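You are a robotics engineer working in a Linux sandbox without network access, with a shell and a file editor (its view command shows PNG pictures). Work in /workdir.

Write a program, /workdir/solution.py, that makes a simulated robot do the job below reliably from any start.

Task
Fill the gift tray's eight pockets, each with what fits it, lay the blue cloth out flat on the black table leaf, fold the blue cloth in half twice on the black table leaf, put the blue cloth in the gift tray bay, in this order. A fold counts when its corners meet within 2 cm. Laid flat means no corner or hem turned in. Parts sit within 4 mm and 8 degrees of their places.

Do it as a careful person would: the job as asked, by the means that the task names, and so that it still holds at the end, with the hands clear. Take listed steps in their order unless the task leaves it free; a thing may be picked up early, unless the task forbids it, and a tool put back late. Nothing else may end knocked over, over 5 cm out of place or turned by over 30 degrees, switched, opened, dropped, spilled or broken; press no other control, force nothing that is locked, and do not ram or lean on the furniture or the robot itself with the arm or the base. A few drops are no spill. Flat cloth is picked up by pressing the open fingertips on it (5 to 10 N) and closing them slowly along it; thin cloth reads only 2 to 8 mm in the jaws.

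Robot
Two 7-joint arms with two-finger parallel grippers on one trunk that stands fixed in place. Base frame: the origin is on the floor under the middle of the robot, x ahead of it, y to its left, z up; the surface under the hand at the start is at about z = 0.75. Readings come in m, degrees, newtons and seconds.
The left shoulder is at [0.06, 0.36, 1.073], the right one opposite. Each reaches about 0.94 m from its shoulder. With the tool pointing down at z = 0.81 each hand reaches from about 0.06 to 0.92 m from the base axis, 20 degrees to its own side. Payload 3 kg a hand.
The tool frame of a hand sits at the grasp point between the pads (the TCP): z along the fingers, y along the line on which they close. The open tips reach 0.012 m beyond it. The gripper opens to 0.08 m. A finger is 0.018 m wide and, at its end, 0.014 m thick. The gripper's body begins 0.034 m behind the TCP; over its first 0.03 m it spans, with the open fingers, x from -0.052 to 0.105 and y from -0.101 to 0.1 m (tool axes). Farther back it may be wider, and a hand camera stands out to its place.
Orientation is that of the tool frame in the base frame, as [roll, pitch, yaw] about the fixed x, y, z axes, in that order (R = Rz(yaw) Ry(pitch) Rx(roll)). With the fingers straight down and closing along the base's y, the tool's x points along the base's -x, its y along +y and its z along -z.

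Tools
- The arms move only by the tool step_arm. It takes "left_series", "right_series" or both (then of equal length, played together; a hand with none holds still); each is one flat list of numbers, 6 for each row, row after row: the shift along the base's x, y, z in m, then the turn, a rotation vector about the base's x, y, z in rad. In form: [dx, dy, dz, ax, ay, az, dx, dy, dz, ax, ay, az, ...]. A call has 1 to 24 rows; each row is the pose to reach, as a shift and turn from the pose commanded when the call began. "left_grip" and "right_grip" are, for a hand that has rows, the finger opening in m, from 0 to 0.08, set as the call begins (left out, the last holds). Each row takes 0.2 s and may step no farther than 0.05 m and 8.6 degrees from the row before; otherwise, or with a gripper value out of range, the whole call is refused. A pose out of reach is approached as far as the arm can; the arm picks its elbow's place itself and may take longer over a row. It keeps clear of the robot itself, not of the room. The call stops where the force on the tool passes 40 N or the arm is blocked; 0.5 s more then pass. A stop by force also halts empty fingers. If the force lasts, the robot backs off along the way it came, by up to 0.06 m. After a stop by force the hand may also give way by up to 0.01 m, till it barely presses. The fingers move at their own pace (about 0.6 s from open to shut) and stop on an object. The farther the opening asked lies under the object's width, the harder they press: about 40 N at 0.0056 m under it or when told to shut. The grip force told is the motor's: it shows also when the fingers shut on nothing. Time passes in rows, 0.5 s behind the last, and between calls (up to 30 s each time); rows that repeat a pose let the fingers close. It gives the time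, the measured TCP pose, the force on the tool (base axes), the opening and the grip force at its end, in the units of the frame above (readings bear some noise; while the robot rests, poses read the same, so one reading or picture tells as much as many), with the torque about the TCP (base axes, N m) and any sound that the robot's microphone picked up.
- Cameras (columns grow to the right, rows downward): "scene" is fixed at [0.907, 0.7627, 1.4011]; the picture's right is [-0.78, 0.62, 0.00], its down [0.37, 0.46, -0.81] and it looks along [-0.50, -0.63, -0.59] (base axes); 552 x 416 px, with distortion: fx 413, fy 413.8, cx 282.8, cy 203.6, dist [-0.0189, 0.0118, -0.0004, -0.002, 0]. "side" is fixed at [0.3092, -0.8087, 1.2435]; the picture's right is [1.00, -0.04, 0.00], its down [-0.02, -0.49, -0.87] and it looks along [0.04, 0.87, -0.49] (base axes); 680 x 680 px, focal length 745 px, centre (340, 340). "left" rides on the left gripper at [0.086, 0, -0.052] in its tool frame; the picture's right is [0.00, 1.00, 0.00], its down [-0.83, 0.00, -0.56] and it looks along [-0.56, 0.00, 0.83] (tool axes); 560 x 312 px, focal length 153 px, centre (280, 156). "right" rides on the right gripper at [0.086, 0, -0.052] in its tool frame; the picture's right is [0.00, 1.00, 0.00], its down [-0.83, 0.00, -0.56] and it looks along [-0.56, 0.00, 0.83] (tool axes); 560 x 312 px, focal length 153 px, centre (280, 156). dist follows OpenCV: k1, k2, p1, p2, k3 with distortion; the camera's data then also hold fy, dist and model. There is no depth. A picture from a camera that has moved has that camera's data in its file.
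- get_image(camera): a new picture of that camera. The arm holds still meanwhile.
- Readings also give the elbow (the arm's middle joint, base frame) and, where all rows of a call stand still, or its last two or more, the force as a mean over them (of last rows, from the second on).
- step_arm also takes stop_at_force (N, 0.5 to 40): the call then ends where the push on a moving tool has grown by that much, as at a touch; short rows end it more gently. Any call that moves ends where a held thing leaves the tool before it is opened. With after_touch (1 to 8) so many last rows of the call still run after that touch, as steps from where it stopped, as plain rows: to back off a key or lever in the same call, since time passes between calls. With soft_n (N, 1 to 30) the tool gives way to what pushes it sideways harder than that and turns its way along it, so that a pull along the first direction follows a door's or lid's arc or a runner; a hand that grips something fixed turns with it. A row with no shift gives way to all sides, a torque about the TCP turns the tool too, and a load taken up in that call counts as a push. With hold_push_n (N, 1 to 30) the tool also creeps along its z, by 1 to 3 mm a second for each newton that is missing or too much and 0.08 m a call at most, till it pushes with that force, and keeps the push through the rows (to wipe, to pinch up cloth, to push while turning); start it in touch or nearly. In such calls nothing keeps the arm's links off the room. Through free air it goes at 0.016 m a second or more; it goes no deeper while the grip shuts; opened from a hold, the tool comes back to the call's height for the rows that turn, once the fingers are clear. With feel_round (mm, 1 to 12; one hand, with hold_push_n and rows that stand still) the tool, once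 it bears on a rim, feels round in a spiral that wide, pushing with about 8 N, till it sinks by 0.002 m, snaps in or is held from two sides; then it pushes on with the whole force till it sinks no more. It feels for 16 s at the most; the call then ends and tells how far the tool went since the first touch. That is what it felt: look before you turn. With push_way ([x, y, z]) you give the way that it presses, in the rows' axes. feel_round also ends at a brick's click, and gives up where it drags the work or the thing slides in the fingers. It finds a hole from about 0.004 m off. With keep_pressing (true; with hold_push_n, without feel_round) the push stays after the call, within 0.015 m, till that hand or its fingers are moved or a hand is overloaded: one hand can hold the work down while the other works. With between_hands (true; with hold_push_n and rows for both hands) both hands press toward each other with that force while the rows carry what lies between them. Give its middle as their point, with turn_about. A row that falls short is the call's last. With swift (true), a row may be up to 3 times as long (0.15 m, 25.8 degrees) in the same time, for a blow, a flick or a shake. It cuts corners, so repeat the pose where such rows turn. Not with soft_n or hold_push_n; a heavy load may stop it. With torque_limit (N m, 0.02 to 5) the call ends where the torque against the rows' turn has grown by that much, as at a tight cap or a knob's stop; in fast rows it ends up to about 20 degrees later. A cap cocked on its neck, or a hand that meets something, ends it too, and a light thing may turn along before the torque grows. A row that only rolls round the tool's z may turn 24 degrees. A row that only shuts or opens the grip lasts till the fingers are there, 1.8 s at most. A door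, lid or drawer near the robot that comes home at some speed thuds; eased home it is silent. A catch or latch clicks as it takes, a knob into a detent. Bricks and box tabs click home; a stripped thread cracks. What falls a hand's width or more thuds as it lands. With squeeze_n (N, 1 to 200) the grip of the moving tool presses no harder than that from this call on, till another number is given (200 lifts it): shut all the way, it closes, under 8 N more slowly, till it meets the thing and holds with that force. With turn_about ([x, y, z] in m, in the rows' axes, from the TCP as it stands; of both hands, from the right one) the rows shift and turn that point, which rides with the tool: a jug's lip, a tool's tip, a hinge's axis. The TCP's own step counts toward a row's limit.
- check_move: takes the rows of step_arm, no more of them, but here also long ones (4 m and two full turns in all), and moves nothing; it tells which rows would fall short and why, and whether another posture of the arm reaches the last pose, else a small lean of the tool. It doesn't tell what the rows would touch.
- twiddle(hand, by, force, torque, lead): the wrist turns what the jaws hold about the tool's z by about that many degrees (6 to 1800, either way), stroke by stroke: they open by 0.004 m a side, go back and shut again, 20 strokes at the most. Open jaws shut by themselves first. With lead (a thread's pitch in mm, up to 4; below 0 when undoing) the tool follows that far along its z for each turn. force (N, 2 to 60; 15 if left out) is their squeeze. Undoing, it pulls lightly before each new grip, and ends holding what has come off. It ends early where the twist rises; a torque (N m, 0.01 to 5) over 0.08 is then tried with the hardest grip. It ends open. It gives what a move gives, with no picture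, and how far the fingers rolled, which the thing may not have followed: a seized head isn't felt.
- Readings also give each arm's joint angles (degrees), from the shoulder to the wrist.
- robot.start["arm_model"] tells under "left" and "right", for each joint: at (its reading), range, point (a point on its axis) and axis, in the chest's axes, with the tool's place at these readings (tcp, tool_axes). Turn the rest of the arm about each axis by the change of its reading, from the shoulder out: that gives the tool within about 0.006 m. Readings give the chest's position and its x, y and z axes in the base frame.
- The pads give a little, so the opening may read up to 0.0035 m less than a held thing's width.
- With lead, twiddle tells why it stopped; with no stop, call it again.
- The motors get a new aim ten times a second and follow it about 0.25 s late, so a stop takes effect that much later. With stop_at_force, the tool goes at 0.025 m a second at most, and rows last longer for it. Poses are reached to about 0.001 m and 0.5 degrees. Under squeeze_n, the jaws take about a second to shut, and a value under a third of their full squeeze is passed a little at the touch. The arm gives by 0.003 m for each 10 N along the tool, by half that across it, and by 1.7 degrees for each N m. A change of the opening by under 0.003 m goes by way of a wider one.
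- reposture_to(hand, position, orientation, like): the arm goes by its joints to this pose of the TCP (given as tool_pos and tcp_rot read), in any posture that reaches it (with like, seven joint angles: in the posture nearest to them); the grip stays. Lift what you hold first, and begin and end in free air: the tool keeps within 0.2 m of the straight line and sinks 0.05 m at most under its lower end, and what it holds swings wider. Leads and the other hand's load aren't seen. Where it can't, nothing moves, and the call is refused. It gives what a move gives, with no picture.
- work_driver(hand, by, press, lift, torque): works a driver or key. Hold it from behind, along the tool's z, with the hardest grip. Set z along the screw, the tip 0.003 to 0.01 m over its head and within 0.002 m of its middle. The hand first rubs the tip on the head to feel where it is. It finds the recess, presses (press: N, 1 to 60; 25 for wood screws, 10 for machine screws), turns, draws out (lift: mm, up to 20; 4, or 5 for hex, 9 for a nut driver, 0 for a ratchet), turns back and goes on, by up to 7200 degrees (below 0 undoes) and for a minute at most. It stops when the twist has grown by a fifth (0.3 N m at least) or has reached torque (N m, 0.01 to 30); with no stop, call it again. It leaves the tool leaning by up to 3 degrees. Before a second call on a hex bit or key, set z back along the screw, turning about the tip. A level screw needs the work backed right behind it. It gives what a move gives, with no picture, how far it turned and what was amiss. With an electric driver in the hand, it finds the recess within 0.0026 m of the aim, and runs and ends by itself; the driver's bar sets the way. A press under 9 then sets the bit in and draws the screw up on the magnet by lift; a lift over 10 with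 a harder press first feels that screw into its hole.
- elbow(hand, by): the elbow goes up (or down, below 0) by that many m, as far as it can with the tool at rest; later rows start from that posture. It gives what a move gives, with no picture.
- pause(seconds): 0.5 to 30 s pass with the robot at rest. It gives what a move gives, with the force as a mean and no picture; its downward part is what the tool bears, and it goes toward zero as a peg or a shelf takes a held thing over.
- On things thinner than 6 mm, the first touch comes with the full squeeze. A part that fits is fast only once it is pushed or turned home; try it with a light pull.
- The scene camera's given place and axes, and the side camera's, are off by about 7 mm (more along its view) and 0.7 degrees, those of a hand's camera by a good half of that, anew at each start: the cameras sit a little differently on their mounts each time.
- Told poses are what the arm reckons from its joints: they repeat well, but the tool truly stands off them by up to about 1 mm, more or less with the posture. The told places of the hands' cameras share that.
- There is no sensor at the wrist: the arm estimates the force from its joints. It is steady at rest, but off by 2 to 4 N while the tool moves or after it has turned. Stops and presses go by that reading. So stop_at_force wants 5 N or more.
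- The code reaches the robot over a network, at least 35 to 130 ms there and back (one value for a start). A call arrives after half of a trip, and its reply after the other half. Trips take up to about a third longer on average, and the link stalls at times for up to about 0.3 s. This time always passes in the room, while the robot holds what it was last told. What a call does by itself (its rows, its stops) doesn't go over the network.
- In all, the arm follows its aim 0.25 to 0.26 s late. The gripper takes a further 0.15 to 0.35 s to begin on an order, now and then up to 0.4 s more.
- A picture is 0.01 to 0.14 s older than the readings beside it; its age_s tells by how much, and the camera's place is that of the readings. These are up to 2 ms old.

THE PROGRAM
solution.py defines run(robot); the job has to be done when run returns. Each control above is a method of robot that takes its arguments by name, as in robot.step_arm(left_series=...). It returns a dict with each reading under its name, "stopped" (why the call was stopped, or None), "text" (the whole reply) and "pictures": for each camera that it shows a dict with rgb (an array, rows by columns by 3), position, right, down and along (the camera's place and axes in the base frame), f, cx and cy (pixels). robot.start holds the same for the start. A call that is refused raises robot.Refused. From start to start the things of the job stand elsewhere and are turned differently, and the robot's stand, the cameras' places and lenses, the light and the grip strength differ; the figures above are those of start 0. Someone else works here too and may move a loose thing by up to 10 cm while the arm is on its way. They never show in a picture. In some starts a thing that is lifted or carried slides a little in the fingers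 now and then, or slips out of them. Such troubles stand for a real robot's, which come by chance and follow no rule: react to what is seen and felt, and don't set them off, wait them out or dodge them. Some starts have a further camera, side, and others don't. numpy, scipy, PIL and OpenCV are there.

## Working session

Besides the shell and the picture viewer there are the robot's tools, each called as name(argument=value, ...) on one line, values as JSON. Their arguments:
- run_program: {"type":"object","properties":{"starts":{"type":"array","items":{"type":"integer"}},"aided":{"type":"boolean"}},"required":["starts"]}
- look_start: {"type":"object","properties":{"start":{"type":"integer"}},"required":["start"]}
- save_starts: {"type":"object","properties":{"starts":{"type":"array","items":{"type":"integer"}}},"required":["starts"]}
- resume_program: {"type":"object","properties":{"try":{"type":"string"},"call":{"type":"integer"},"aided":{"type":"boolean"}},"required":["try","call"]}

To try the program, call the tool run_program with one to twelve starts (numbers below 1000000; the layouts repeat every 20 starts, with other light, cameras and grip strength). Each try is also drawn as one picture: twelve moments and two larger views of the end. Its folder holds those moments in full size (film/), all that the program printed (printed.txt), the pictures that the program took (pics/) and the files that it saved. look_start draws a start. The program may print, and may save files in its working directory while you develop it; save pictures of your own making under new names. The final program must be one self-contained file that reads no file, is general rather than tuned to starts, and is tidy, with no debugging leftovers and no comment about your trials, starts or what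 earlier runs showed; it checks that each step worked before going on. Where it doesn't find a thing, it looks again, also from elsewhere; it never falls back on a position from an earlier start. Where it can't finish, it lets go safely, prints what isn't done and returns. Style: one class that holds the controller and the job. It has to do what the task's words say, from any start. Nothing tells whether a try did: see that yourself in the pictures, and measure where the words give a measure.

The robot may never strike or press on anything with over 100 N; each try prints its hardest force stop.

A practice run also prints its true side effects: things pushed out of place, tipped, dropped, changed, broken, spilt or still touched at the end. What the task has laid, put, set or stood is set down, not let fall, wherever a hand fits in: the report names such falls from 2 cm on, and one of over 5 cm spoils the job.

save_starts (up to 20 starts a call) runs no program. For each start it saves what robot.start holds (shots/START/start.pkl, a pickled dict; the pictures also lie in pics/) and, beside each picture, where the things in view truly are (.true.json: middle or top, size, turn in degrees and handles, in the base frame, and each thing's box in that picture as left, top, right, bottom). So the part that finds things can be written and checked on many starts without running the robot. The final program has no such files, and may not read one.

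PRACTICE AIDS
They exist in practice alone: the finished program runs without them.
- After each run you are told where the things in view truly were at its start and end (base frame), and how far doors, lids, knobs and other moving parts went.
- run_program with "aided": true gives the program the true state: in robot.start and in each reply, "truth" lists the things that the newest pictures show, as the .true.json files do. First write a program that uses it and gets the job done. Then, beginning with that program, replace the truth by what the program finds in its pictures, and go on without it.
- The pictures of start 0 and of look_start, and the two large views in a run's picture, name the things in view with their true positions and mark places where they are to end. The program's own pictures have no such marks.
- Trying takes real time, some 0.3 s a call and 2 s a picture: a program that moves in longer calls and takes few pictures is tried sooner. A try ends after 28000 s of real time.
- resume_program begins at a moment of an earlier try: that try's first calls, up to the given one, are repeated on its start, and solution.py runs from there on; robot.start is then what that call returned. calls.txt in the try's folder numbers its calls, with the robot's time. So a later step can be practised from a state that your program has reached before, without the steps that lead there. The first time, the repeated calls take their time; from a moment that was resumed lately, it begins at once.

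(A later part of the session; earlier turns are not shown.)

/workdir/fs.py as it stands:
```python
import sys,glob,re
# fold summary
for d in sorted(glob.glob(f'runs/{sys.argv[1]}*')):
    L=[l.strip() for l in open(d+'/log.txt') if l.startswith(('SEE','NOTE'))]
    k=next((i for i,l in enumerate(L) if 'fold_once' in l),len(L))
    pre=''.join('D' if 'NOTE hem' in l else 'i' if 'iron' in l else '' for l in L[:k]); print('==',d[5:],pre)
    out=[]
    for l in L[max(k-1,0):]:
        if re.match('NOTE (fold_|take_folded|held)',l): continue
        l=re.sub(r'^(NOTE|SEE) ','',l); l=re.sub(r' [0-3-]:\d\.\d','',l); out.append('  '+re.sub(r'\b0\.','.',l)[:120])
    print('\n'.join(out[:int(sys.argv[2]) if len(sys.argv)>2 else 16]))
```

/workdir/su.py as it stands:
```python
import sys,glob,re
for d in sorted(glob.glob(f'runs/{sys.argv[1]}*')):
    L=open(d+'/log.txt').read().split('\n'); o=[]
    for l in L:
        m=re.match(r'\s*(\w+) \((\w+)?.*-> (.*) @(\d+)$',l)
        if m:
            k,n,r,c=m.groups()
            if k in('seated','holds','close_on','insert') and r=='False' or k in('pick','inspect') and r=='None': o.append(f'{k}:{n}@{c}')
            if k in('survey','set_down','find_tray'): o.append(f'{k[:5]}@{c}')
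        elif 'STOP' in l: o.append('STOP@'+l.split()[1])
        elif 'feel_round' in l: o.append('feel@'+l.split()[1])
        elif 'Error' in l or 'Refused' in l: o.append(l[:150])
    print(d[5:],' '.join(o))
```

run_program(starts=[89,92,93,94,95,96,97,98], aided=true)

```text
start 89: the program ran to its end; ended at 1208 s after 616 calls; force stops 0; side effects: none; picture: runs/063_start89/film.png
truly, at the start (base frame, m): gift tray middle [0.436, -0.423, 0.758], turned -3.0 degrees; cleaner bottle middle [0.479, 0.351, 0.763], turned -85.0 degrees; mini driver middle [0.505, 0.148, 0.758], turned -69.0 degrees; lens brush middle [0.592, 0.221, 0.759], turned 118.0 degrees; gel pot middle [0.367, 0.185, 0.761], turned -79.0 degrees; pad pot middle [0.566, 0.145, 0.76], turned 17.0 degrees; screw vial middle [0.437, 0.115, 0.763], turned 13.0 degrees; hook box middle [0.492, 0.016, 0.759], turned -179.0 degrees; wax cube middle [0.565, 0.051, 0.761], turned 136.0 degrees; blue cloth middle [0.468, -0.099, 0.767], its own corners [[0.469, -0.003, 0.751], [0.446, -0.102, 0.751], [0.422, -0.148, 0.751], [0.508, -0.093, 0.75]], 25% lying open; black table leaf top [0.468, -0.05, 0.75], turned -90.0 degrees; gift tray bay top [0.439, -0.364, 0.753], turned -3.0 degrees; corner tab middle [0.691, 0.069, 0.807], turned to 5.0 degrees (shut 0.0, open 90.0); corner tab middle [0.691, 0.066, 0.804], turned to 0.0 degrees (shut 0.0, open 90.0); box near end wall middle [0.696, 0.116, 0.806], turned to 3.0 degrees (shut 0.0, open 90.0); box near end wall middle [0.695, 0.114, 0.803], turned to 0.0 degrees (shut 0.0, open 90.0)
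truly, at the end (base frame, m): gift tray middle [0.435, -0.421, 0.758], turned -3.0 degrees; cleaner bottle middle [0.395, -0.493, 0.767], turned -3.0 degrees; mini driver middle [0.392, -0.455, 0.762], turned -3.0 degrees; lens brush middle [0.484, -0.46, 0.763], turned -3.0 degrees; gel pot middle [0.494, -0.505, 0.765], turned -8.0 degrees; pad pot middle [0.453, -0.536, 0.764], turned 1.0 degrees; screw vial middle [0.496, -0.545, 0.767], turned -6.0 degrees; hook box middle [0.365, -0.532, 0.763], turned 177.0 degrees; wax cube middle [0.411, -0.535, 0.765], turned 86.0 degrees; blue cloth middle [0.454, -0.002, 0.752], its own corners [[0.574, 0.12, 0.751], [0.574, -0.12, 0.751], [0.336, -0.125, 0.759], [0.338, 0.114, 0.751]], 96% lying open; black table leaf top [0.468, -0.05, 0.75], turned -90.0 degrees; gift tray bay top [0.439, -0.362, 0.753], turned -3.0 degrees; torn plastic bag middle [0.616, 0.484, 0.752], its own corners [[0.571, 0.383, 0.752], [0.663, 0.383, 0.751], [0.663, 0.593, 0.753], [0.571, 0.593, 0.753]], 100% lying open; lid ear middle [0.696, 0.366, 0.814], turned to 90.0 degrees (shut 0.0, open 90.0)
truly, parts that move: corner tab turns from 0 (shut) to 90 (open) degrees: 5 at the start, 0 to 5 on the way, 5 at the end; corner tab turns from 0 (shut) to 90 (open) degrees: 0 at the start, 0 to 0 on the way, 0 at the end; box near end wall turns from 0 (shut) to 90 (open) degrees: 3 at the start, 3 to 3 on the way, 3 at the end; box near end wall turns from 0 (shut) to 90 (open) degrees: 0 at the start, 0 to 0 on the way, 0 at the end; lid ear turns from 0 (shut) to 90 (open) degrees: 90 at the start, 90 to 90 on the way, 90 at the end; tuck flap turns from 0 (shut) to 105 (open) degrees: 90 at the start, 90 to 90 on the way, 90 at the end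; lid ear turns from 0 (shut) to 90 (open) degrees: 0 at the start, 0 to 0 on the way, 0 at the end; corner tab turns from 0 (shut) to 90 (open) degrees: 0 at the start, 0 to 90 on the way, 5 at the end
Done: filling the pockets
Not done: laying the cloth flat, folding it and putting it in the bay; the last look at the pockets (the cloth does not lie flat)
8 1667 616

start 92: the program ran to its end; ended at 582 s after 388 calls; force stops 0; side effects: none; picture: runs/063_start92/film.png
truly, at the start (base frame, m): gift tray middle [0.501, -0.36, 0.758], turned 4.0 degrees; cleaner bottle middle [0.574, 0.398, 0.763], turned -68.0 degrees; mini driver middle [0.422, 0.249, 0.758], turned 171.0 degrees; lens brush middle [0.559, 0.121, 0.759], turned 51.0 degrees; gel pot middle [0.525, 0.209, 0.761], turned -134.0 degrees; pad pot middle [0.589, 0.215, 0.76], turned 103.0 degrees; screw vial middle [0.674, 0.18, 0.763], turned -15.0 degrees; hook box middle [0.663, 0.254, 0.759], turned 111.0 degrees; wax cube middle [0.402, 0.418, 0.761], turned 31.0 degrees; blue cloth middle [0.502, -0.055, 0.764], its own corners [[0.474, 0.041, 0.751], [0.483, -0.073, 0.752], [0.484, -0.156, 0.751], [0.592, 0.008, 0.751]], 34% lying open; black table leaf top [0.518, 0.0, 0.75], turned -90.0 degrees; gift tray bay top [0.497, -0.301, 0.753], turned 4.0 degrees; lid ear middle [0.762, 0.257, 0.804], turned to 0.0 degrees (shut 0.0, open 90.0); lid ear middle [0.761, 0.254, 0.802], turned to 0.0 degrees (shut 0.0, open 90.0); corner tab middle [0.754, 0.212, 0.805], turned to 0.0 degrees (shut 0.0, open 90.0); lid ear middle [0.746, 0.416, 0.814], turned to 90.0 degrees (shut 0.0, open 90.0)
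truly, at the end (base frame, m): gift tray middle [0.501, -0.362, 0.758], turned 4.0 degrees; cleaner bottle middle [0.47, -0.44, 0.767], turned 4.0 degrees; mini driver middle [0.461, -0.402, 0.762], turned 4.0 degrees; lens brush middle [0.554, -0.395, 0.763], turned 5.0 degrees; gel pot middle [0.567, -0.436, 0.765], turned -56.0 degrees; pad pot middle [0.533, -0.476, 0.764], turned 96.0 degrees; screw vial middle [0.577, -0.478, 0.767], turned -21.0 degrees; hook box middle [0.446, -0.482, 0.763], turned 4.0 degrees; wax cube middle [0.491, -0.479, 0.765], turned 4.0 degrees; blue cloth middle [0.502, -0.055, 0.764], its own corners [[0.474, 0.041, 0.751], [0.483, -0.073, 0.752], [0.484, -0.156, 0.751], [0.592, 0.008, 0.751]], 34% lying open; black table leaf top [0.518, 0.0, 0.75], turned -90.0 degrees; gift tray bay top [0.496, -0.303, 0.753], turned 4.0 degrees; torn plastic bag middle [0.665, 0.534, 0.752], its own corners [[0.621, 0.433, 0.752], [0.713, 0.433, 0.751], [0.713, 0.643, 0.753], [0.621, 0.643, 0.753]], 100% lying open
truly, parts that move: lid ear turns from 0 (shut) to 90 (open) degrees: 0 at the start, 0 to 0 on the way, 0 at the end; lid ear turns from 0 (shut) to 90 (open) degrees: 0 at the start, 0 to 0 on the way, 0 at the end; corner tab turns from 0 (shut) to 90 (open) degrees: 0 at the start, 0 to 90 on the way, 90 at the end; lid ear turns from 0 (shut) to 90 (open) degrees: 90 at the start, 90 to 90 on the way, 90 at the end; left temple arm turns from 85 (shut) to 0 (open) degrees: -0 at the start, -0 to -0 on the way, -0 at the end; corner tab turns from 0 (shut) to 90 (open) degrees: 5 at the start, 0 to 5 on the way, 5 at the end; corner tab turns from 0 (shut) to 90 (open) degrees: 0 at the start, 0 to 0 on the way, 0 at the end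; box near end wall turns from 0 (shut) to 90 (open) degrees: 3 at the start, 3 to 3 on the way, 3 at the end
Not done: filling the pockets; laying the cloth flat, folding it and putting it in the bay; the last look at the pockets (no pocket holds the pad pot)
7 490 388

start 93: the program ran to its end; ended at 622 s after 363 calls; force stops 0; side effects: none; picture: runs/063_start93/film.png
truly, at the start (base frame, m): gift tray middle [0.389, -0.384, 0.758], turned 1.0 degrees; cleaner bottle middle [0.463, 0.269, 0.763], turned 117.0 degrees; mini driver middle [0.296, 0.027, 0.758], turned -112.0 degrees; lens brush middle [0.401, 0.373, 0.759], turned 124.0 degrees; gel pot middle [0.299, -0.118, 0.761], turned 81.0 degrees; pad pot middle [0.316, 0.337, 0.76], turned -139.0 degrees; screw vial middle [0.495, 0.407, 0.763], turned -118.0 degrees; hook box middle [0.543, 0.061, 0.759], turned -176.0 degrees; wax cube middle [0.585, 0.358, 0.761], turned -19.0 degrees; blue cloth middle [0.467, -0.064, 0.764], its own corners [[0.42, 0.026, 0.758], [0.46, -0.061, 0.752], [0.563, -0.162, 0.751], [0.494, 0.028, 0.755]], 36% lying open; black table leaf top [0.418, 0.0, 0.75], turned -90.0 degrees; gift tray bay top [0.388, -0.325, 0.753], turned 1.0 degrees; box near end wall middle [0.646, 0.166, 0.806], turned to 3.0 degrees (shut 0.0, open 90.0); corner tab middle [0.654, 0.212, 0.805], turned to 0.0 degrees (shut 0.0, open 90.0); box near end wall middle [0.645, 0.164, 0.803], turned to 0.0 degrees (shut 0.0, open 90.0); corner tab middle [0.653, 0.21, 0.803], turned to 0.0 degrees (shut 0.0, open 90.0)
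truly, at the end (base frame, m): gift tray middle [0.389, -0.385, 0.758], turned 2.0 degrees; cleaner bottle middle [0.356, -0.46, 0.767], turned 2.0 degrees; mini driver middle [0.349, -0.423, 0.762], turned -179.0 degrees; lens brush middle [0.441, -0.42, 0.763], turned 1.0 degrees; gel pot middle [0.454, -0.464, 0.765], turned 158.0 degrees; pad pot middle [0.416, -0.499, 0.764], turned -153.0 degrees; screw vial middle [0.461, -0.504, 0.767], turned -130.0 degrees; hook box middle [0.329, -0.503, 0.763], turned -179.0 degrees; wax cube middle [0.374, -0.502, 0.765], turned 2.0 degrees; blue cloth middle [0.421, -0.05, 0.753], its own corners [[0.339, -0.089, 0.751], [0.361, -0.106, 0.752], [0.369, -0.11, 0.753], [0.365, -0.102, 0.752]], 28% lying open; black table leaf top [0.418, 0.0, 0.75], turned -90.0 degrees; gift tray bay top [0.388, -0.326, 0.753], turned 2.0 degrees; torn plastic bag middle [0.566, 0.534, 0.752], its own corners [[0.521, 0.433, 0.752], [0.613, 0.433, 0.751], [0.613, 0.643, 0.753], [0.521, 0.643, 0.753]], 100% lying open; lid ear middle [0.648, 0.416, 0.813], turned to 90.0 degrees (shut 0.0, open 90.0); box near end wall middle [0.644, 0.403, 0.766], turned to 90.0 degrees (shut 0.0, open 90.0); black mailer bag middle [0.706, -0.603, 0.767], its own corners [[0.56, -0.512, 0.767], [0.542, -0.656, 0.767], [0.86, -0.694, 0.767], [0.877, -0.551, 0.768]], 100% lying open
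truly, parts that move: box near end wall turns from 0 (shut) to 90 (open) degrees: 3 at the start, 3 to 3 on the way, 3 at the end; corner tab turns from 0 (shut) to 90 (open) degrees: 0 at the start, 0 to 5 on the way, 5 at the end; box near end wall turns from 0 (shut) to 90 (open) degrees: 0 at the start, 0 to 0 on the way, 0 at the end; corner tab turns from 0 (shut) to 90 (open) degrees: 0 at the start, 0 to 0 on the way, 0 at the end; lid ear turns from 0 (shut) to 90 (open) degrees: 0 at the start, 0 to 0 on the way, 0 at the end; lid ear turns from 0 (shut) to 90 (open) degrees: 0 at the start, 0 to 0 on the way, 0 at the end; lid ear turns from 0 (shut) to 90 (open) degrees: 90 at the start, 90 to 90 on the way, 90 at the end; corner tab turns from 0 (shut) to 90 (open) degrees: 0 at the start, 0 to 90 on the way, 90 at the end
Done: filling the pockets
Not done: laying the cloth flat, folding it and putting it in the bay; the last look at the pockets (refold)
8 741 363

start 94: the program ran to its end; ended at 760 s after 439 calls; force stops 0; side effects: none; picture: runs/063_start94/film.png
truly, at the start (base frame, m): gift tray middle [0.384, -0.36, 0.758], turned -4.0 degrees; cleaner bottle middle [0.338, 0.262, 0.763], turned -93.0 degrees; mini driver middle [0.368, 0.154, 0.758], turned 62.0 degrees; lens brush middle [0.472, 0.468, 0.759], turned -18.0 degrees; gel pot middle [0.299, 0.132, 0.761], turned 2.0 degrees; pad pot middle [0.44, 0.221, 0.76], turned 95.0 degrees; screw vial middle [0.496, 0.124, 0.763], turned -173.0 degrees; hook box middle [0.504, 0.334, 0.759], turned -111.0 degrees; wax cube middle [0.416, 0.318, 0.761], turned 42.0 degrees; blue cloth middle [0.377, -0.046, 0.767], its own corners [[0.319, 0.032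, 0.751], [0.358, -0.056, 0.751], [0.447, -0.14, 0.751], [0.41, 0.058, 0.751]], 37% lying open; black table leaf top [0.418, 0.0, 0.75], turned -90.0 degrees; gift tray bay top [0.388, -0.301, 0.753], turned -4.0 degrees; corner tab middle [0.654, 0.212, 0.805], turned to 0.0 degrees (shut 0.0, open 90.0); box near end wall middle [0.646, 0.166, 0.806], turned to 3.0 degrees (shut 0.0, open 90.0); corner tab middle [0.653, 0.21, 0.803], turned to 0.0 degrees (shut 0.0, open 90.0); box near end wall middle [0.645, 0.164, 0.803], turned to 0.0 degrees (shut 0.0, open 90.0)
truly, at the end (base frame, m): gift tray middle [0.383, -0.363, 0.758], turned -3.0 degrees; cleaner bottle middle [0.342, -0.435, 0.767], turned -3.0 degrees; mini driver middle [0.34, -0.397, 0.762], turned -4.0 degrees; lens brush middle [0.431, -0.403, 0.763], turned -3.0 degrees; gel pot middle [0.441, -0.446, 0.765], turned 68.0 degrees; pad pot middle [0.401, -0.48, 0.764], turned 77.0 degrees; screw vial middle [0.444, -0.488, 0.767], turned 169.0 degrees; hook box middle [0.312, -0.475, 0.763], turned 177.0 degrees; wax cube middle [0.358, -0.477, 0.765], turned 177.0 degrees; blue cloth middle [0.385, -0.294, 0.757], its own corners [[0.338, -0.222, 0.756], [0.331, -0.244, 0.758], [0.327, -0.235, 0.755], [0.339, -0.223, 0.755]], 27% lying open; black table leaf top [0.418, 0.0, 0.75], turned -90.0 degrees; gift tray bay top [0.386, -0.304, 0.753], turned -3.0 degrees; torn plastic bag middle [0.565, 0.534, 0.752], its own corners [[0.521, 0.433, 0.752], [0.613, 0.433, 0.751], [0.613, 0.643, 0.753], [0.521, 0.643, 0.753]], 100% lying open; lid ear middle [0.646, 0.416, 0.814], turned to 90.0 degrees (shut 0.0, open 90.0); corner tab middle [0.643, 0.417, 0.769], turned to 90.0 degrees (shut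 0.0, open 90.0); box near end wall middle [0.641, 0.404, 0.766], turned to 90.0 degrees (shut 0.0, open 90.0)
truly, parts that move: corner tab turns from 0 (shut) to 90 (open) degrees: 0 at the start, 0 to 5 on the way, 5 at the end; box near end wall turns from 0 (shut) to 90 (open) degrees: 3 at the start, 3 to 3 on the way, 3 at the end; corner tab turns from 0 (shut) to 90 (open) degrees: 0 at the start, 0 to 0 on the way, 0 at the end; box near end wall turns from 0 (shut) to 90 (open) degrees: 0 at the start, 0 to 0 on the way, 0 at the end; lid ear turns from 0 (shut) to 90 (open) degrees: 0 at the start, 0 to 0 on the way, 0 at the end; lid ear turns from 0 (shut) to 90 (open) degrees: 0 at the start, 0 to 0 on the way, 0 at the end; lid ear turns from 0 (shut) to 90 (open) degrees: 90 at the start, 90 to 90 on the way, 90 at the end; corner tab turns from 0 (shut) to 90 (open) degrees: 0 at the start, 0 to 90 on the way, 90 at the end
Done: filling the pockets
Done: laying the cloth flat, folding it and putting it in the bay
Done: the last look at the pockets
8 960 439

start 95: the program ran to its end; ended at 667 s after 386 calls; force stops 0; side effects: none; picture: runs/063_start95/film.png
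truly, at the start (base frame, m): gift tray middle [0.399, -0.26, 0.758], turned -2.0 degrees; cleaner bottle middle [0.548, 0.208, 0.763], turned -32.0 degrees; mini driver middle [0.416, 0.184, 0.758], turned -17.0 degrees; lens brush middle [0.305, 0.283, 0.759], turned 74.0 degrees; gel pot middle [0.328, 0.188, 0.761], turned 36.0 degrees; pad pot middle [0.466, 0.352, 0.76], turned 148.0 degrees; screw vial middle [0.58, 0.435, 0.763], turned 131.0 degrees; hook box middle [0.481, 0.285, 0.759], turned 105.0 degrees; wax cube middle [0.377, 0.295, 0.761], turned 34.0 degrees; blue cloth middle [0.386, 0.024, 0.764], its own corners [[0.36, 0.111, 0.751], [0.37, 0.008, 0.751], [0.388, -0.085, 0.751], [0.465, 0.112, 0.751]], 38% lying open; black table leaf top [0.418, 0.05, 0.75], turned -90.0 degrees; gift tray bay top [0.401, -0.201, 0.753], turned -2.0 degrees; lid ear middle [0.662, 0.306, 0.804], turned to 0.0 degrees (shut 0.0, open 90.0); lid ear middle [0.661, 0.304, 0.802], turned to 0.0 degrees (shut 0.0, open 90.0); lid ear middle [0.646, 0.466, 0.814], turned to 90.0 degrees (shut 0.0, open 90.0); corner tab middle [0.654, 0.262, 0.805], turned to 0.0 degrees (shut 0.0, open 90.0)
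truly, at the end (base frame, m): gift tray middle [0.398, -0.26, 0.758], turned -2.0 degrees; cleaner bottle middle [0.36, -0.334, 0.767], turned -2.0 degrees; mini driver middle [0.355, -0.296, 0.762], turned -2.0 degrees; lens brush middle [0.448, -0.298, 0.763], turned -2.0 degrees; gel pot middle [0.458, -0.342, 0.765], turned 109.0 degrees; pad pot middle [0.418, -0.376, 0.764], turned 129.0 degrees; screw vial middle [0.462, -0.383, 0.767], turned 142.0 degrees; hook box middle [0.331, -0.374, 0.763], turned -2.0 degrees; wax cube middle [0.376, -0.376, 0.765], turned -1.0 degrees; blue cloth middle [0.395, -0.198, 0.757], its own corners [[0.347, -0.127, 0.756], [0.339, -0.143, 0.758], [0.337, -0.142, 0.759], [0.337, -0.141, 0.755]], 26% lying open; black table leaf top [0.418, 0.05, 0.75], turned -90.0 degrees; gift tray bay top [0.4, -0.201, 0.753], turned -2.0 degrees; torn plastic bag middle [0.566, 0.584, 0.752], its own corners [[0.521, 0.483, 0.752], [0.613, 0.483, 0.751], [0.613, 0.693, 0.753], [0.521, 0.693, 0.753]], 100% lying open; lid ear middle [0.655, 0.466, 0.813], turned to 90.0 degrees (shut 0.0, open 90.0); corner tab middle [0.652, 0.468, 0.769], turned to 90.0 degrees (shut 0.0, open 90.0); box near end wall middle [0.65, 0.454, 0.766], turned to 90.0 degrees (shut 0.0, open 90.0)
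truly, parts that move: lid ear turns from 0 (shut) to 90 (open) degrees: 0 at the start, 0 to 0 on the way, 0 at the end; lid ear turns from 0 (shut) to 90 (open) degrees: 0 at the start, 0 to 0 on the way, 0 at the end; lid ear turns from 0 (shut) to 90 (open) degrees: 90 at the start, 90 to 90 on the way, 90 at the end; corner tab turns from 0 (shut) to 90 (open) degrees: 0 at the start, 0 to 90 on the way, 90 at the end; corner tab turns from 0 (shut) to 90 (open) degrees: 0 at the start, 0 to 5 on the way, 5 at the end; corner tab turns from 0 (shut) to 90 (open) degrees: 0 at the start, 0 to 0 on the way, 0 at the end; left temple arm turns from 85 (shut) to 0 (open) degrees: -0 at the start, -0 to -0 on the way, -0 at the end; lid ear turns from 0 (shut) to 90 (open) degrees: 0 at the start, 0 to 90 on the way, 90 at the end
Done: filling the pockets
Done: laying the cloth flat, folding it and putting it in the bay
Done: the last look at the pockets
8 873 386

start 96: the program ran to its end; ended at 750 s after 438 calls; force stops 0; side effects: none; picture: runs/063_start96/film.png
truly, at the start (base frame, m): gift tray middle [0.533, -0.348, 0.758], turned 0.0 degrees; cleaner bottle middle [0.527, 0.167, 0.763], turned -20.0 degrees; mini driver middle [0.621, 0.388, 0.758], turned -156.0 degrees; lens brush middle [0.693, 0.203, 0.759], turned -55.0 degrees; gel pot middle [0.53, 0.307, 0.761], turned 72.0 degrees; pad pot middle [0.53, 0.412, 0.76], turned 124.0 degrees; screw vial middle [0.435, 0.028, 0.763], turned -79.0 degrees; hook box middle [0.74, 0.343, 0.759], turned -81.0 degrees; wax cube middle [0.701, 0.042, 0.761], turned -30.0 degrees; blue cloth middle [0.553, 0.01, 0.764], its own corners [[0.517, 0.102, 0.751], [0.538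, -0.002, 0.751], [0.542, -0.092, 0.755], [0.629, 0.082, 0.751]], 33% lying open; black table leaf top [0.568, 0.05, 0.75], turned -90.0 degrees; gift tray bay top [0.533, -0.289, 0.753], turned 0.0 degrees; left temple arm middle [0.8, -0.109, 0.779], turned to -0.0 degrees (shut 85.0, open 0.0); corner tab middle [0.791, 0.169, 0.807], turned to 5.0 degrees (shut 0.0, open 90.0); corner tab middle [0.791, 0.166, 0.804], turned to 0.0 degrees (shut 0.0, open 90.0); box near end wall middle [0.796, 0.216, 0.806], turned to 3.0 degrees (shut 0.0, open 90.0)
truly, at the end (base frame, m): gift tray middle [0.533, -0.344, 0.758], turned 0.0 degrees; cleaner bottle middle [0.497, -0.419, 0.767], turned 0.0 degrees; mini driver middle [0.494, -0.381, 0.763], turned 0.0 degrees; lens brush middle [0.584, -0.381, 0.763], turned 0.0 degrees; gel pot middle [0.594, -0.422, 0.765], turned 146.0 degrees; pad pot middle [0.555, -0.458, 0.764], turned 108.0 degrees; screw vial middle [0.6, -0.465, 0.767], turned -98.0 degrees; hook box middle [0.469, -0.459, 0.763], turned -180.0 degrees; wax cube middle [0.515, -0.46, 0.765], turned -1.0 degrees; blue cloth middle [0.567, -0.05, 0.754], its own corners [[0.52, -0.117, 0.755], [0.52, -0.116, 0.755], [0.49, -0.089, 0.757], [0.508, -0.107, 0.759]], 28% lying open; black table leaf top [0.568, 0.05, 0.75], turned -90.0 degrees; gift tray bay top [0.534, -0.285, 0.753], turned 0.0 degrees; torn plastic bag middle [0.716, 0.584, 0.752], its own corners [[0.671, 0.483, 0.752], [0.763, 0.483, 0.751], [0.763, 0.693, 0.753], [0.671, 0.693, 0.753]], 100% lying open
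truly, parts that move: left temple arm turns from 85 (shut) to 0 (open) degrees: -0 at the start, -0 to -0 on the way, -0 at the end; corner tab turns from 0 (shut) to 90 (open) degrees: 5 at the start, 0 to 5 on the way, 5 at the end; corner tab turns from 0 (shut) to 90 (open) degrees: 0 at the start, 0 to 0 on the way, 0 at the end; box near end wall turns from 0 (shut) to 90 (open) degrees: 3 at the start, 0 to 90 on the way, 0 at the end; corner tab turns from 0 (shut) to 90 (open) degrees: 0 at the start, 0 to 90 on the way, 0 at the end; box near end wall turns from 0 (shut) to 90 (open) degrees: 3 at the start, 3 to 3 on the way, 3 at the end; lid ear turns from 0 (shut) to 90 (open) degrees: 0 at the start, 0 to 90 on the way, 0 at the end; box near end wall turns from 0 (shut) to 90 (open) degrees: 0 at the start, 0 to 0 on the way, 0 at the end
Done: filling the pockets
Not done: laying the cloth flat, folding it and putting it in the bay; the last look at the pockets (refold)
8 907 438

start 97: the program ran to its end; ended at 963 s after 539 calls; force stops 0; side effects: none; picture: runs/063_start97/film.png
truly, at the start (base frame, m): gift tray middle [0.315, -0.347, 0.758], turned -2.0 degrees; cleaner bottle middle [0.384, 0.43, 0.763], turned -15.0 degrees; mini driver middle [0.413, 0.093, 0.758], turned -10.0 degrees; lens brush middle [0.331, 0.247, 0.759], turned -148.0 degrees; gel pot middle [0.296, 0.145, 0.761], turned 88.0 degrees; pad pot middle [0.376, 0.339, 0.76], turned 3.0 degrees; screw vial middle [0.505, 0.357, 0.763], turned -138.0 degrees; hook box middle [0.488, 0.153, 0.759], turned -53.0 degrees; wax cube middle [0.428, 0.215, 0.761], turned -14.0 degrees; blue cloth middle [0.299, -0.014, 0.766], its own corners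 [[0.261, 0.079, 0.751], [0.285, -0.024, 0.75], [0.318, -0.125, 0.751], [0.365, 0.06, 0.752]], 35% lying open; black table leaf top [0.368, 0.0, 0.75], turned -90.0 degrees; gift tray bay top [0.317, -0.288, 0.753], turned -2.0 degrees; box near end wall middle [0.596, 0.166, 0.806], turned to 3.0 degrees (shut 0.0, open 90.0); box near end wall middle [0.595, 0.164, 0.803], turned to 0.0 degrees (shut 0.0, open 90.0); corner tab middle [0.604, 0.212, 0.805], turned to 0.0 degrees (shut 0.0, open 90.0); corner tab middle [0.603, 0.21, 0.803], turned to 0.0 degrees (shut 0.0, open 90.0)
truly, at the end (base frame, m): gift tray middle [0.314, -0.351, 0.758], turned -2.0 degrees; cleaner bottle middle [0.275, -0.424, 0.767], turned -3.0 degrees; mini driver middle [0.269, -0.385, 0.762], turned 177.0 degrees; lens brush middle [0.364, -0.39, 0.763], turned -2.0 degrees; gel pot middle [0.374, -0.433, 0.765], turned 161.0 degrees; pad pot middle [0.334, -0.467, 0.764], turned 121.0 degrees; screw vial middle [0.377, -0.475, 0.767], turned -157.0 degrees; hook box middle [0.246, -0.465, 0.763], turned 178.0 degrees; wax cube middle [0.292, -0.466, 0.765], turned -2.0 degrees; blue cloth middle [0.313, -0.293, 0.76], its own corners [[0.391, -0.274, 0.755], [0.379, -0.266, 0.763], [0.334, -0.206, 0.781], [0.354, -0.215, 0.755]], 31% lying open; black table leaf top [0.368, 0.0, 0.75], turned -90.0 degrees; gift tray bay top [0.316, -0.292, 0.753], turned -2.0 degrees; torn plastic bag middle [0.516, 0.534, 0.752], its own corners [[0.471, 0.433, 0.752], [0.563, 0.433, 0.751], [0.563, 0.643, 0.753], [0.471, 0.643, 0.753]], 100% lying open; lid ear middle [0.596, 0.416, 0.814], turned to 90.0 degrees (shut 0.0, open 90.0); corner tab middle [0.593, 0.417, 0.769], turned to 90.0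 degrees (shut 0.0, open 90.0); box near end wall middle [0.591, 0.403, 0.766], turned to 90.0 degrees (shut 0.0, open 90.0)
truly, parts that move: box near end wall turns from 0 (shut) to 90 (open) degrees: 3 at the start, 3 to 3 on the way, 3 at the end; box near end wall turns from 0 (shut) to 90 (open) degrees: 0 at the start, 0 to 0 on the way, 0 at the end; corner tab turns from 0 (shut) to 90 (open) degrees: 0 at the start, 0 to 5 on the way, 0 at the end; corner tab turns from 0 (shut) to 90 (open) degrees: 0 at the start, 0 to 0 on the way, 0 at the end; tuck flap turns from 0 (shut) to 105 (open) degrees: 90 at the start, 90 to 90 on the way, 90 at the end; lid ear turns from 0 (shut) to 90 (open) degrees: 0 at the start, 0 to 0 on the way, 0 at the end; lid ear turns from 0 (shut) to 90 (open) degrees: 0 at the start, 0 to 0 on the way, 0 at the end; lid ear turns from 0 (shut) to 90 (open) degrees: 90 at the start, 90 to 90 on the way, 90 at the end
Done: filling the pockets
Not done: laying the cloth flat, folding it and putting it in the bay; the last look at the pockets (the blue cloth was not found)
8 1414 539

start 98: the program ran to its end; ended at 1060 s after 743 calls; force stops 0; side effects: none; picture: runs/063_start98/film.png
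truly, at the start (base frame, m): gift tray middle [0.461, -0.395, 0.758], turned -1.0 degrees; cleaner bottle middle [0.604, 0.119, 0.763], turned 105.0 degrees; mini driver middle [0.453, 0.074, 0.758], turned -94.0 degrees; lens brush middle [0.59, -0.117, 0.759], turned -136.0 degrees; gel pot middle [0.512, 0.105, 0.761], turned 21.0 degrees; pad pot middle [0.501, 0.252, 0.76], turned 93.0 degrees; screw vial middle [0.616, 0.008, 0.763], turned 76.0 degrees; hook box middle [0.365, 0.088, 0.759], turned 63.0 degrees; wax cube middle [0.33, 0.015, 0.761], turned -26.0 degrees; blue cloth middle [0.475, -0.079, 0.764], its own corners [[0.467, 0.008, 0.751], [0.463, -0.083, 0.751], [0.486, -0.202, 0.751], [0.54, -0.004, 0.751]], 35% lying open; black table leaf top [0.468, -0.05, 0.75], turned -90.0 degrees; gift tray bay top [0.462, -0.336, 0.753], turned -1.0 degrees; corner tab middle [0.704, 0.162, 0.805], turned to 0.0 degrees (shut 0.0, open 90.0); box near end wall middle [0.696, 0.116, 0.806], turned to 3.0 degrees (shut 0.0, open 90.0); lid ear middle [0.712, 0.206, 0.804], turned to 0.0 degrees (shut 0.0, open 90.0); corner tab middle [0.691, 0.069, 0.807], turned to 5.0 degrees (shut 0.0, open 90.0)
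truly, at the end (base frame, m): gift tray middle [0.451, -0.387, 0.758], turned -3.0 degrees; cleaner bottle middle [0.411, -0.46, 0.767], turned -2.0 degrees; mini driver middle [0.408, -0.421, 0.762], turned -3.0 degrees; lens brush middle [0.504, -0.426, 0.765], turned -3.0 degrees; gel pot middle [0.508, -0.467, 0.765], turned 94.0 degrees; pad pot middle [0.469, -0.502, 0.764], turned 76.0 degrees; screw vial middle [0.513, -0.51, 0.767], turned 73.0 degrees; hook box middle [0.381, -0.499, 0.763], turned 177.0 degrees; wax cube middle [0.427, -0.501, 0.765], turned -92.0 degrees; blue cloth middle [0.462, -0.333, 0.758], its own corners [[0.408, -0.265, 0.755], [0.441, -0.26, 0.759], [0.416, -0.266, 0.759], [0.425, -0.264, 0.759]], 26% lying open; black table leaf top [0.468, -0.05, 0.75], turned -90.0 degrees; gift tray bay top [0.454, -0.328, 0.753], turned -3.0 degrees; torn plastic bag middle [0.616, 0.484, 0.752], its own corners [[0.571, 0.383, 0.752], [0.663, 0.383, 0.751], [0.663, 0.593, 0.753], [0.571, 0.593, 0.753]], 100% lying open; lid ear middle [0.696, 0.366, 0.814], turned to 90.0 degrees (shut 0.0, open 90.0)
truly, parts that move: corner tab turns from 0 (shut) to 90 (open) degrees: 0 at the start, 0 to 5 on the way, 5 at the end; box near end wall turns from 0 (shut) to 90 (open) degrees: 3 at the start, 0 to 90 on the way, 3 at the end; lid ear turns from 0 (shut) to 90 (open) degrees: 0 at the start, 0 to 90 on the way, 90 at the end; lid ear turns from 0 (shut) to 90 (open) degrees: 90 at the start, 90 to 90 on the way, 90 at the end; tuck flap turns from 0 (shut) to 105 (open) degrees: 90 at the start, 90 to 90 on the way, 90 at the end; lid ear turns from 0 (shut) to 90 (open) degrees: 0 at the start, 0 to 0 on the way, 0 at the end; corner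 tab turns from 0 (shut) to 90 (open) degrees: 0 at the start, 0 to 90 on the way, 90 at the end; left temple arm turns from 85 (shut) to 0 (open) degrees: -0 at the start, -0 to -0 on the way, -0 at the end
Done: filling the pockets
Done: laying the cloth flat, folding it and putting it in the bay
Done: the last look at the pockets
8 1439 743
```

```bash
cd /workdir; python3 fs.py 063 15 | cut -c1-100; python3 su.py 063 | sed -E 's/ (STOP|set_d)@[0-9]+//g; s/063_start//' | cut -c1-300
```

```text
== 063_start89 DDDDDDDiiiD
  111 ? @614 .96 .98 [249,254] .97 z10 [240,238,239,236]
== 063_start92 

== 063_start93 Di
  80 FLAT @304 .96 .95 [247,249] .96 z10 [243,237,240,242]
  pinched 82 @313 [20, 20] [107,-109,-105,106] [126,118,-127,-118] [1,1,1,1] 0
  landed 83 @317 [20, 20] [-104,-107,-105,-101] [125,117,-126,-121] [1,1,1,1] 12
  84 STRIP @325 .51 .5 [127,252] .97 z14 s [-60,-63,-62,-59] t [127,119,-124,-120] z [1,1,1,1]
  pinched 86 @335 [26, 28] [-106,-94,94,93] [-54,-57,-62,-58] [1,2,1,1] 1
  edge 87 @339 [26, 28] [-119,-98,-87,-93] [-42,-56,-64,-55] [1,2,3,1] 7
  slope 88 @343 [26, 29] [-122,-99,-90,-94] [-36,-54,-62,-56] [1,2,3,2] 7
  run 89 @345 [26, 29] [-122,-99,-91,-94] [-36,-55,-62,-56] [1,2,3,2] 7
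  landed 90 @349 [26, 29] [-121,-99,-91,-95] [-36,-54,-60,-51] [1,2,3,2] 7
  92 ? @359 .28 .28 [131,147] .9 z15 s [-19,3,11,7] t [13,-4,-8,0] z [1,2,3,2] MAX 37
  93 ? @361 .28 .28 [131,146] .9 z15 s [-19,3,11,7] t [13,-4,-8,0] z [1,2,3,2] MAX 37
== 063_start94 Di
  89 FLAT @367 .96 .97 [249,253] .96 z9 [244,235,240,245]
  pinched 91 @374 [22, 22] [106,-105,-106,105] [132,117,-124,-116] [1,1,6,1] 0
  landed 92 @378 [22, 22] [-103,-107,-107,-102] [130,119,-123,-116] [1,1,8,1] 11
  93 STRIP @385 .51 .51 [129,255] .97 z13 s [-57,-60,-61,-58] t [127,115,-124,-118] z [1,1,8,1]
  pinched 95 @394 [33, 33] [-101,-87,97,97] [-55,-56,-59,-54] [1,1,5,1] 1
  edge 96 @398 [33, 33] [-110,-97,-95,-108] [-50,-54,-60,-49] [1,3,1,1] 6
  slope 97 @402 [33, 33] [-108,-94,-89,-105] [-53,-58,-65,-52] [1,2,1,1] 7
  run 98 @404 [33, 33] [-108,-94,-89,-105] [-52,-57,-64,-51] [1,3,1,1] 8
  landed 99 @408 [33, 33] [-107,-96,-90,-104] [-54,-56,-64,-52] [2,3,1,1] 7
  101 SQUARE @417 .27 .27 [132,135] .95 z22 s [-8,5,9,-5] t [3,1,-8,4] z [2,3,1,1] MAX 20
  regrip 102 @427 [81] [-105,-91,-87,-102] [-55,-58,-65,-54] [2,3,1,1] 1
  landed 103 @430 [89] [-123,-99,-109,-122] [-52,-56,-63,-51] [6,9,5,5] 7
  bay 104 @435 [-2. 10.  7.] MAX 23 top 28 2.72
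== 063_start95 Dii
  81 FLAT @311 .98 .97 [249,250] .97 z7 [246,240,243,243]
  pinched 83 @320 [20, 17] [106,105,-107,-107] [-129,119,125,-122] [1,1,1,1] 0
  landed 84 @324 [20, 17] [-105,-100,-103,-106] [-126,119,125,-121] [1,4,3,4] 10
  85 STRIP @331 .52 .51 [127,255] .98 z8 s [-60,-60,-63,-60] t [-127,118,124,-122] z [1,3,3,4]
  pinched 87 @340 [26, 26] [102,-95,-95,94] [-56,-56,-59,-58] [1,2,2,2] 1
  edge 88 @344 [26, 26] [-105,-96,-98,-87] [-48,-58,-60,-62] [1,3,3,1] 7
  slope 89 @348 [26, 26] [-105,-94,-97,-85] [-51,-59,-63,-63] [1,3,3,1] 7
  run 90 @350 [26, 26] [-106,-96,-98,-86] [-50,-58,-61,-62] [1,3,3,1] 7
  landed 91 @354 [26, 26] [-104,-96,-98,-86] [-51,-58,-61,-63] [1,3,3,1] 7
  93 SQUARE @364 .26 .26 [128,134] .96 z17 s [-9,0,-2,10] t [8,0,-3,-5] z [1,3,4,1] MAX 23
  regrip 94 @374 [90] [-100,-91,-93,-79] [-57,-64,-66,-69] [1,2,3,1] 1
  landed 95 @377 [87] [-116,-99,-99,-101] [-55,-63,-65,-65] [6,9,10,5] 7
  bay 96 @382 [-7.  3.  7.] MAX 18 top 22 2.59
== 063_start96 DD
  86 FLAT @383 .98 .98 [251,253] .97 z7 [244,240,243,245]
  pinched 88 @391 [20, 20] [-107,106,109,-106] [-127,-124,121,119] [1,1,1,3] 0
  landed 89 @395 [20, 20] [-106,-101,-102,-111] [-127,-123,121,119] [1,1,2,4] 10
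  90 STRIP @402 .5 .51 [129,252] .97 z13 s [-60,-58,-59,-59] t [-124,-121,122,122] z [1,1,3,5]
  pinched 92 @411 [30, 26] [95,93,-105,-95] [-58,-57,-48,-53] [1,1,4,6] 1
  edge 93 @415 [30, 26] [-85,-85,-109,-97] [-69,-67,-48,-59] [5,5,6,8] 7
  slope 94 @419 [30, 26] [-84,-86,-113,-96] [-67,-64,-41,-59] [5,4,5,6] 9
  run 95 @421 [30, 26] [-84,-87,-112,-96] [-68,-65,-40,-58] [5,4,5,7] 8
  landed 96 @425 [30, 26] [-84,-84,-114,-96] [-67,-66,-39,-57] [5,5,7,9] 9
  98 ? @435 .28 .28 [138,146] .88 z17 s [10,10,-20,-2] t [-10,-9,18,0] z [5,5,7,9] MAX 41
  99 ? @437 .28 .28 [138,147] .87 z17 s [10,10,-20,-2] t [-10,-9,18,0] z [5,5,7,9] MAX 41
== 063_start97 DDDii
  78 FLAT @408 .96 .96 [245,252] .97 z14 [242,239,241,234]
  pinched 80 @416 [19, 19] [107,-105,-108,108] [123,122,-124,-117] [12,2,1,1] 0
  landed 81 @420 [19, 19] [-100,-109,-106,-102] [126,118,-126,-119] [1,7,1,1] 12
  82 STRIP @427 .51 .5 [128,253] .97 z16 s [-56,-60,-59,-58] t [126,119,-124,-119] z [1,7,1,1]
  pinched 84 @437 [27, 30] [-103,-93,94,95] [-49,-54,-59,-54] [1,7,1,1] 1
  edge 85 @441 [30, 30] [-105,-96,-88,-94] [-48,-54,-62,-54] [1,9,5,5] 7
  slope 86 @445 [30, 30] [-107,-95,-89,-93] [-48,-54,-60,-55] [3,9,5,7] 7
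  run 87 @447 [30, 30] [-105,-95,-90,-94] [-50,-55,-62,-57] [1,9,5,6] 7
  landed 88 @451 [30, 30] [-105,-95,-89,-93] [-49,-54,-62,-57] [1,9,4,5] 7
  90 SQUARE @461 .27 .27 [133,133] .95 z14 s [-9,1,7,2] t [6,2,-7,-2] z [1,9,5,5] MAX 21
  regrip 91 @471 [89] [-104,-94,-90,-94] [-49,-53,-61,-56] [1,9,4,5] 0
  no carry @473 [.0448, .0027] clock: 844.2 left_tool_pos: [.3802, .5799, 1.0303] left_tcp_rot: [179
  bay 92 @485 [  2. 232.   8.] MAX 36 top 25 1.42
  94 SQUARE @490 .25 .25 [127,136] .89 z25 s [6,-19,8,4] t [12,2,-17,2] z [0,16,1,1] MAX 36
  regrip 95 @501 [81] [-78,-99,-83,-77] [35,28,5,25] [0,17,1,1] 1
== 063_start98 DDi
  101 FLAT @668 .97 .95 [244,251] .97 z11 [238,239,241,241]
  pinched 103 @675 [18, 18] [-102,83,107,-107] [-127,-126,117,119] [1,3,3,2] 0
  landed 104 @679 [18, 18] [-102,-31,-99,-108] [-127,-85,117,118] [1,1,1,3] 11
  105 STRIP @686 .5 .49 [127,253] .97 z14 [80,209,4,244]
  pinched 107 @696 [25, 25] [93,54,-95,-94] [-58,10,-53,-56] [1,2,1,4] 1
  edge 108 @700 [28, 25] [-88,-102,-95,-97] [-64,-31,-58,-57] [1,4,3,4] 8
  slope 109 @704 [28, 25] [-86,-104,-96,-98] [-65,-32,-58,-57] [1,4,3,5] 7
  run 110 @706 [28, 25] [-85,-103,-94,-96] [-66,-33,-59,-58] [1,4,3,5] 8
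  landed 111 @710 [28, 25] [-87,-103,-96,-98] [-65,-33,-58,-56] [1,4,3,5] 7
  113 SQUARE @721 .27 .27 [130,138] .93 z22 s [8,-8,0,-2] t [-12,20,-5,-4] z [1,4,3,5] MAX 36
  regrip 114 @731 [76] [-88,-102,-95,-97] [-61,-27,-52,-51] [1,4,3,5] 1
  landed 115 @734 [30] [-103,-110,-102,-99] [-49,-17,-41,-30] [5,9,9,10] 7
  bay 116 @739 [ 8. -6.  8.] MAX 34 top 27 2.45
89 find_@6 surve@20 close_on:lens@78 pick:lens@78 holds:hook@125 insert:hook@125 inspect:cleaner@250 pick:cleaner@250 surve@256
92 find_@6 surve@20 seated:pad@211 seated:pad@273 seated:pad@275 seated:pad@277 surve@283 surve@289 surve@295 surve@301 surve@307 surve@313 surve@319 surve@325 seated:pad@328 seated:pad@330 seated:pad@332 surve@338 surve@344 surve@350 surve@356 surve@362 surve@368 surve@374 surve@380 seated:pad@383 
93 find_@6 surve@20 holds:pad@179 insert:pad@179 holds:pad@194 insert:pad@194
94 find_@6 surve@20 holds:mini@32 insert:mini@32 holds:mini@47 insert:mini@47 holds:wax@163 insert:wax@163 holds:wax@182 insert:wax@182
95 find_@6 surve@20 pick:screw@123 inspect:screw@129 pick:screw@129 surve@135
96 find_@6 surve@20 holds:gel@251 insert:gel@251
97 find_@6 surve@20
98 find_@6 surve@20 insert:lens@100 insert:lens@114 seated:lens@117 seated:lens@119 seated:lens@121 surve@127 insert:lens@186 insert:lens@253 insert:lens@324 insert:lens@389 insert:lens@436 pick:hook@442 surve@467 holds:wax@479 insert:wax@479
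```

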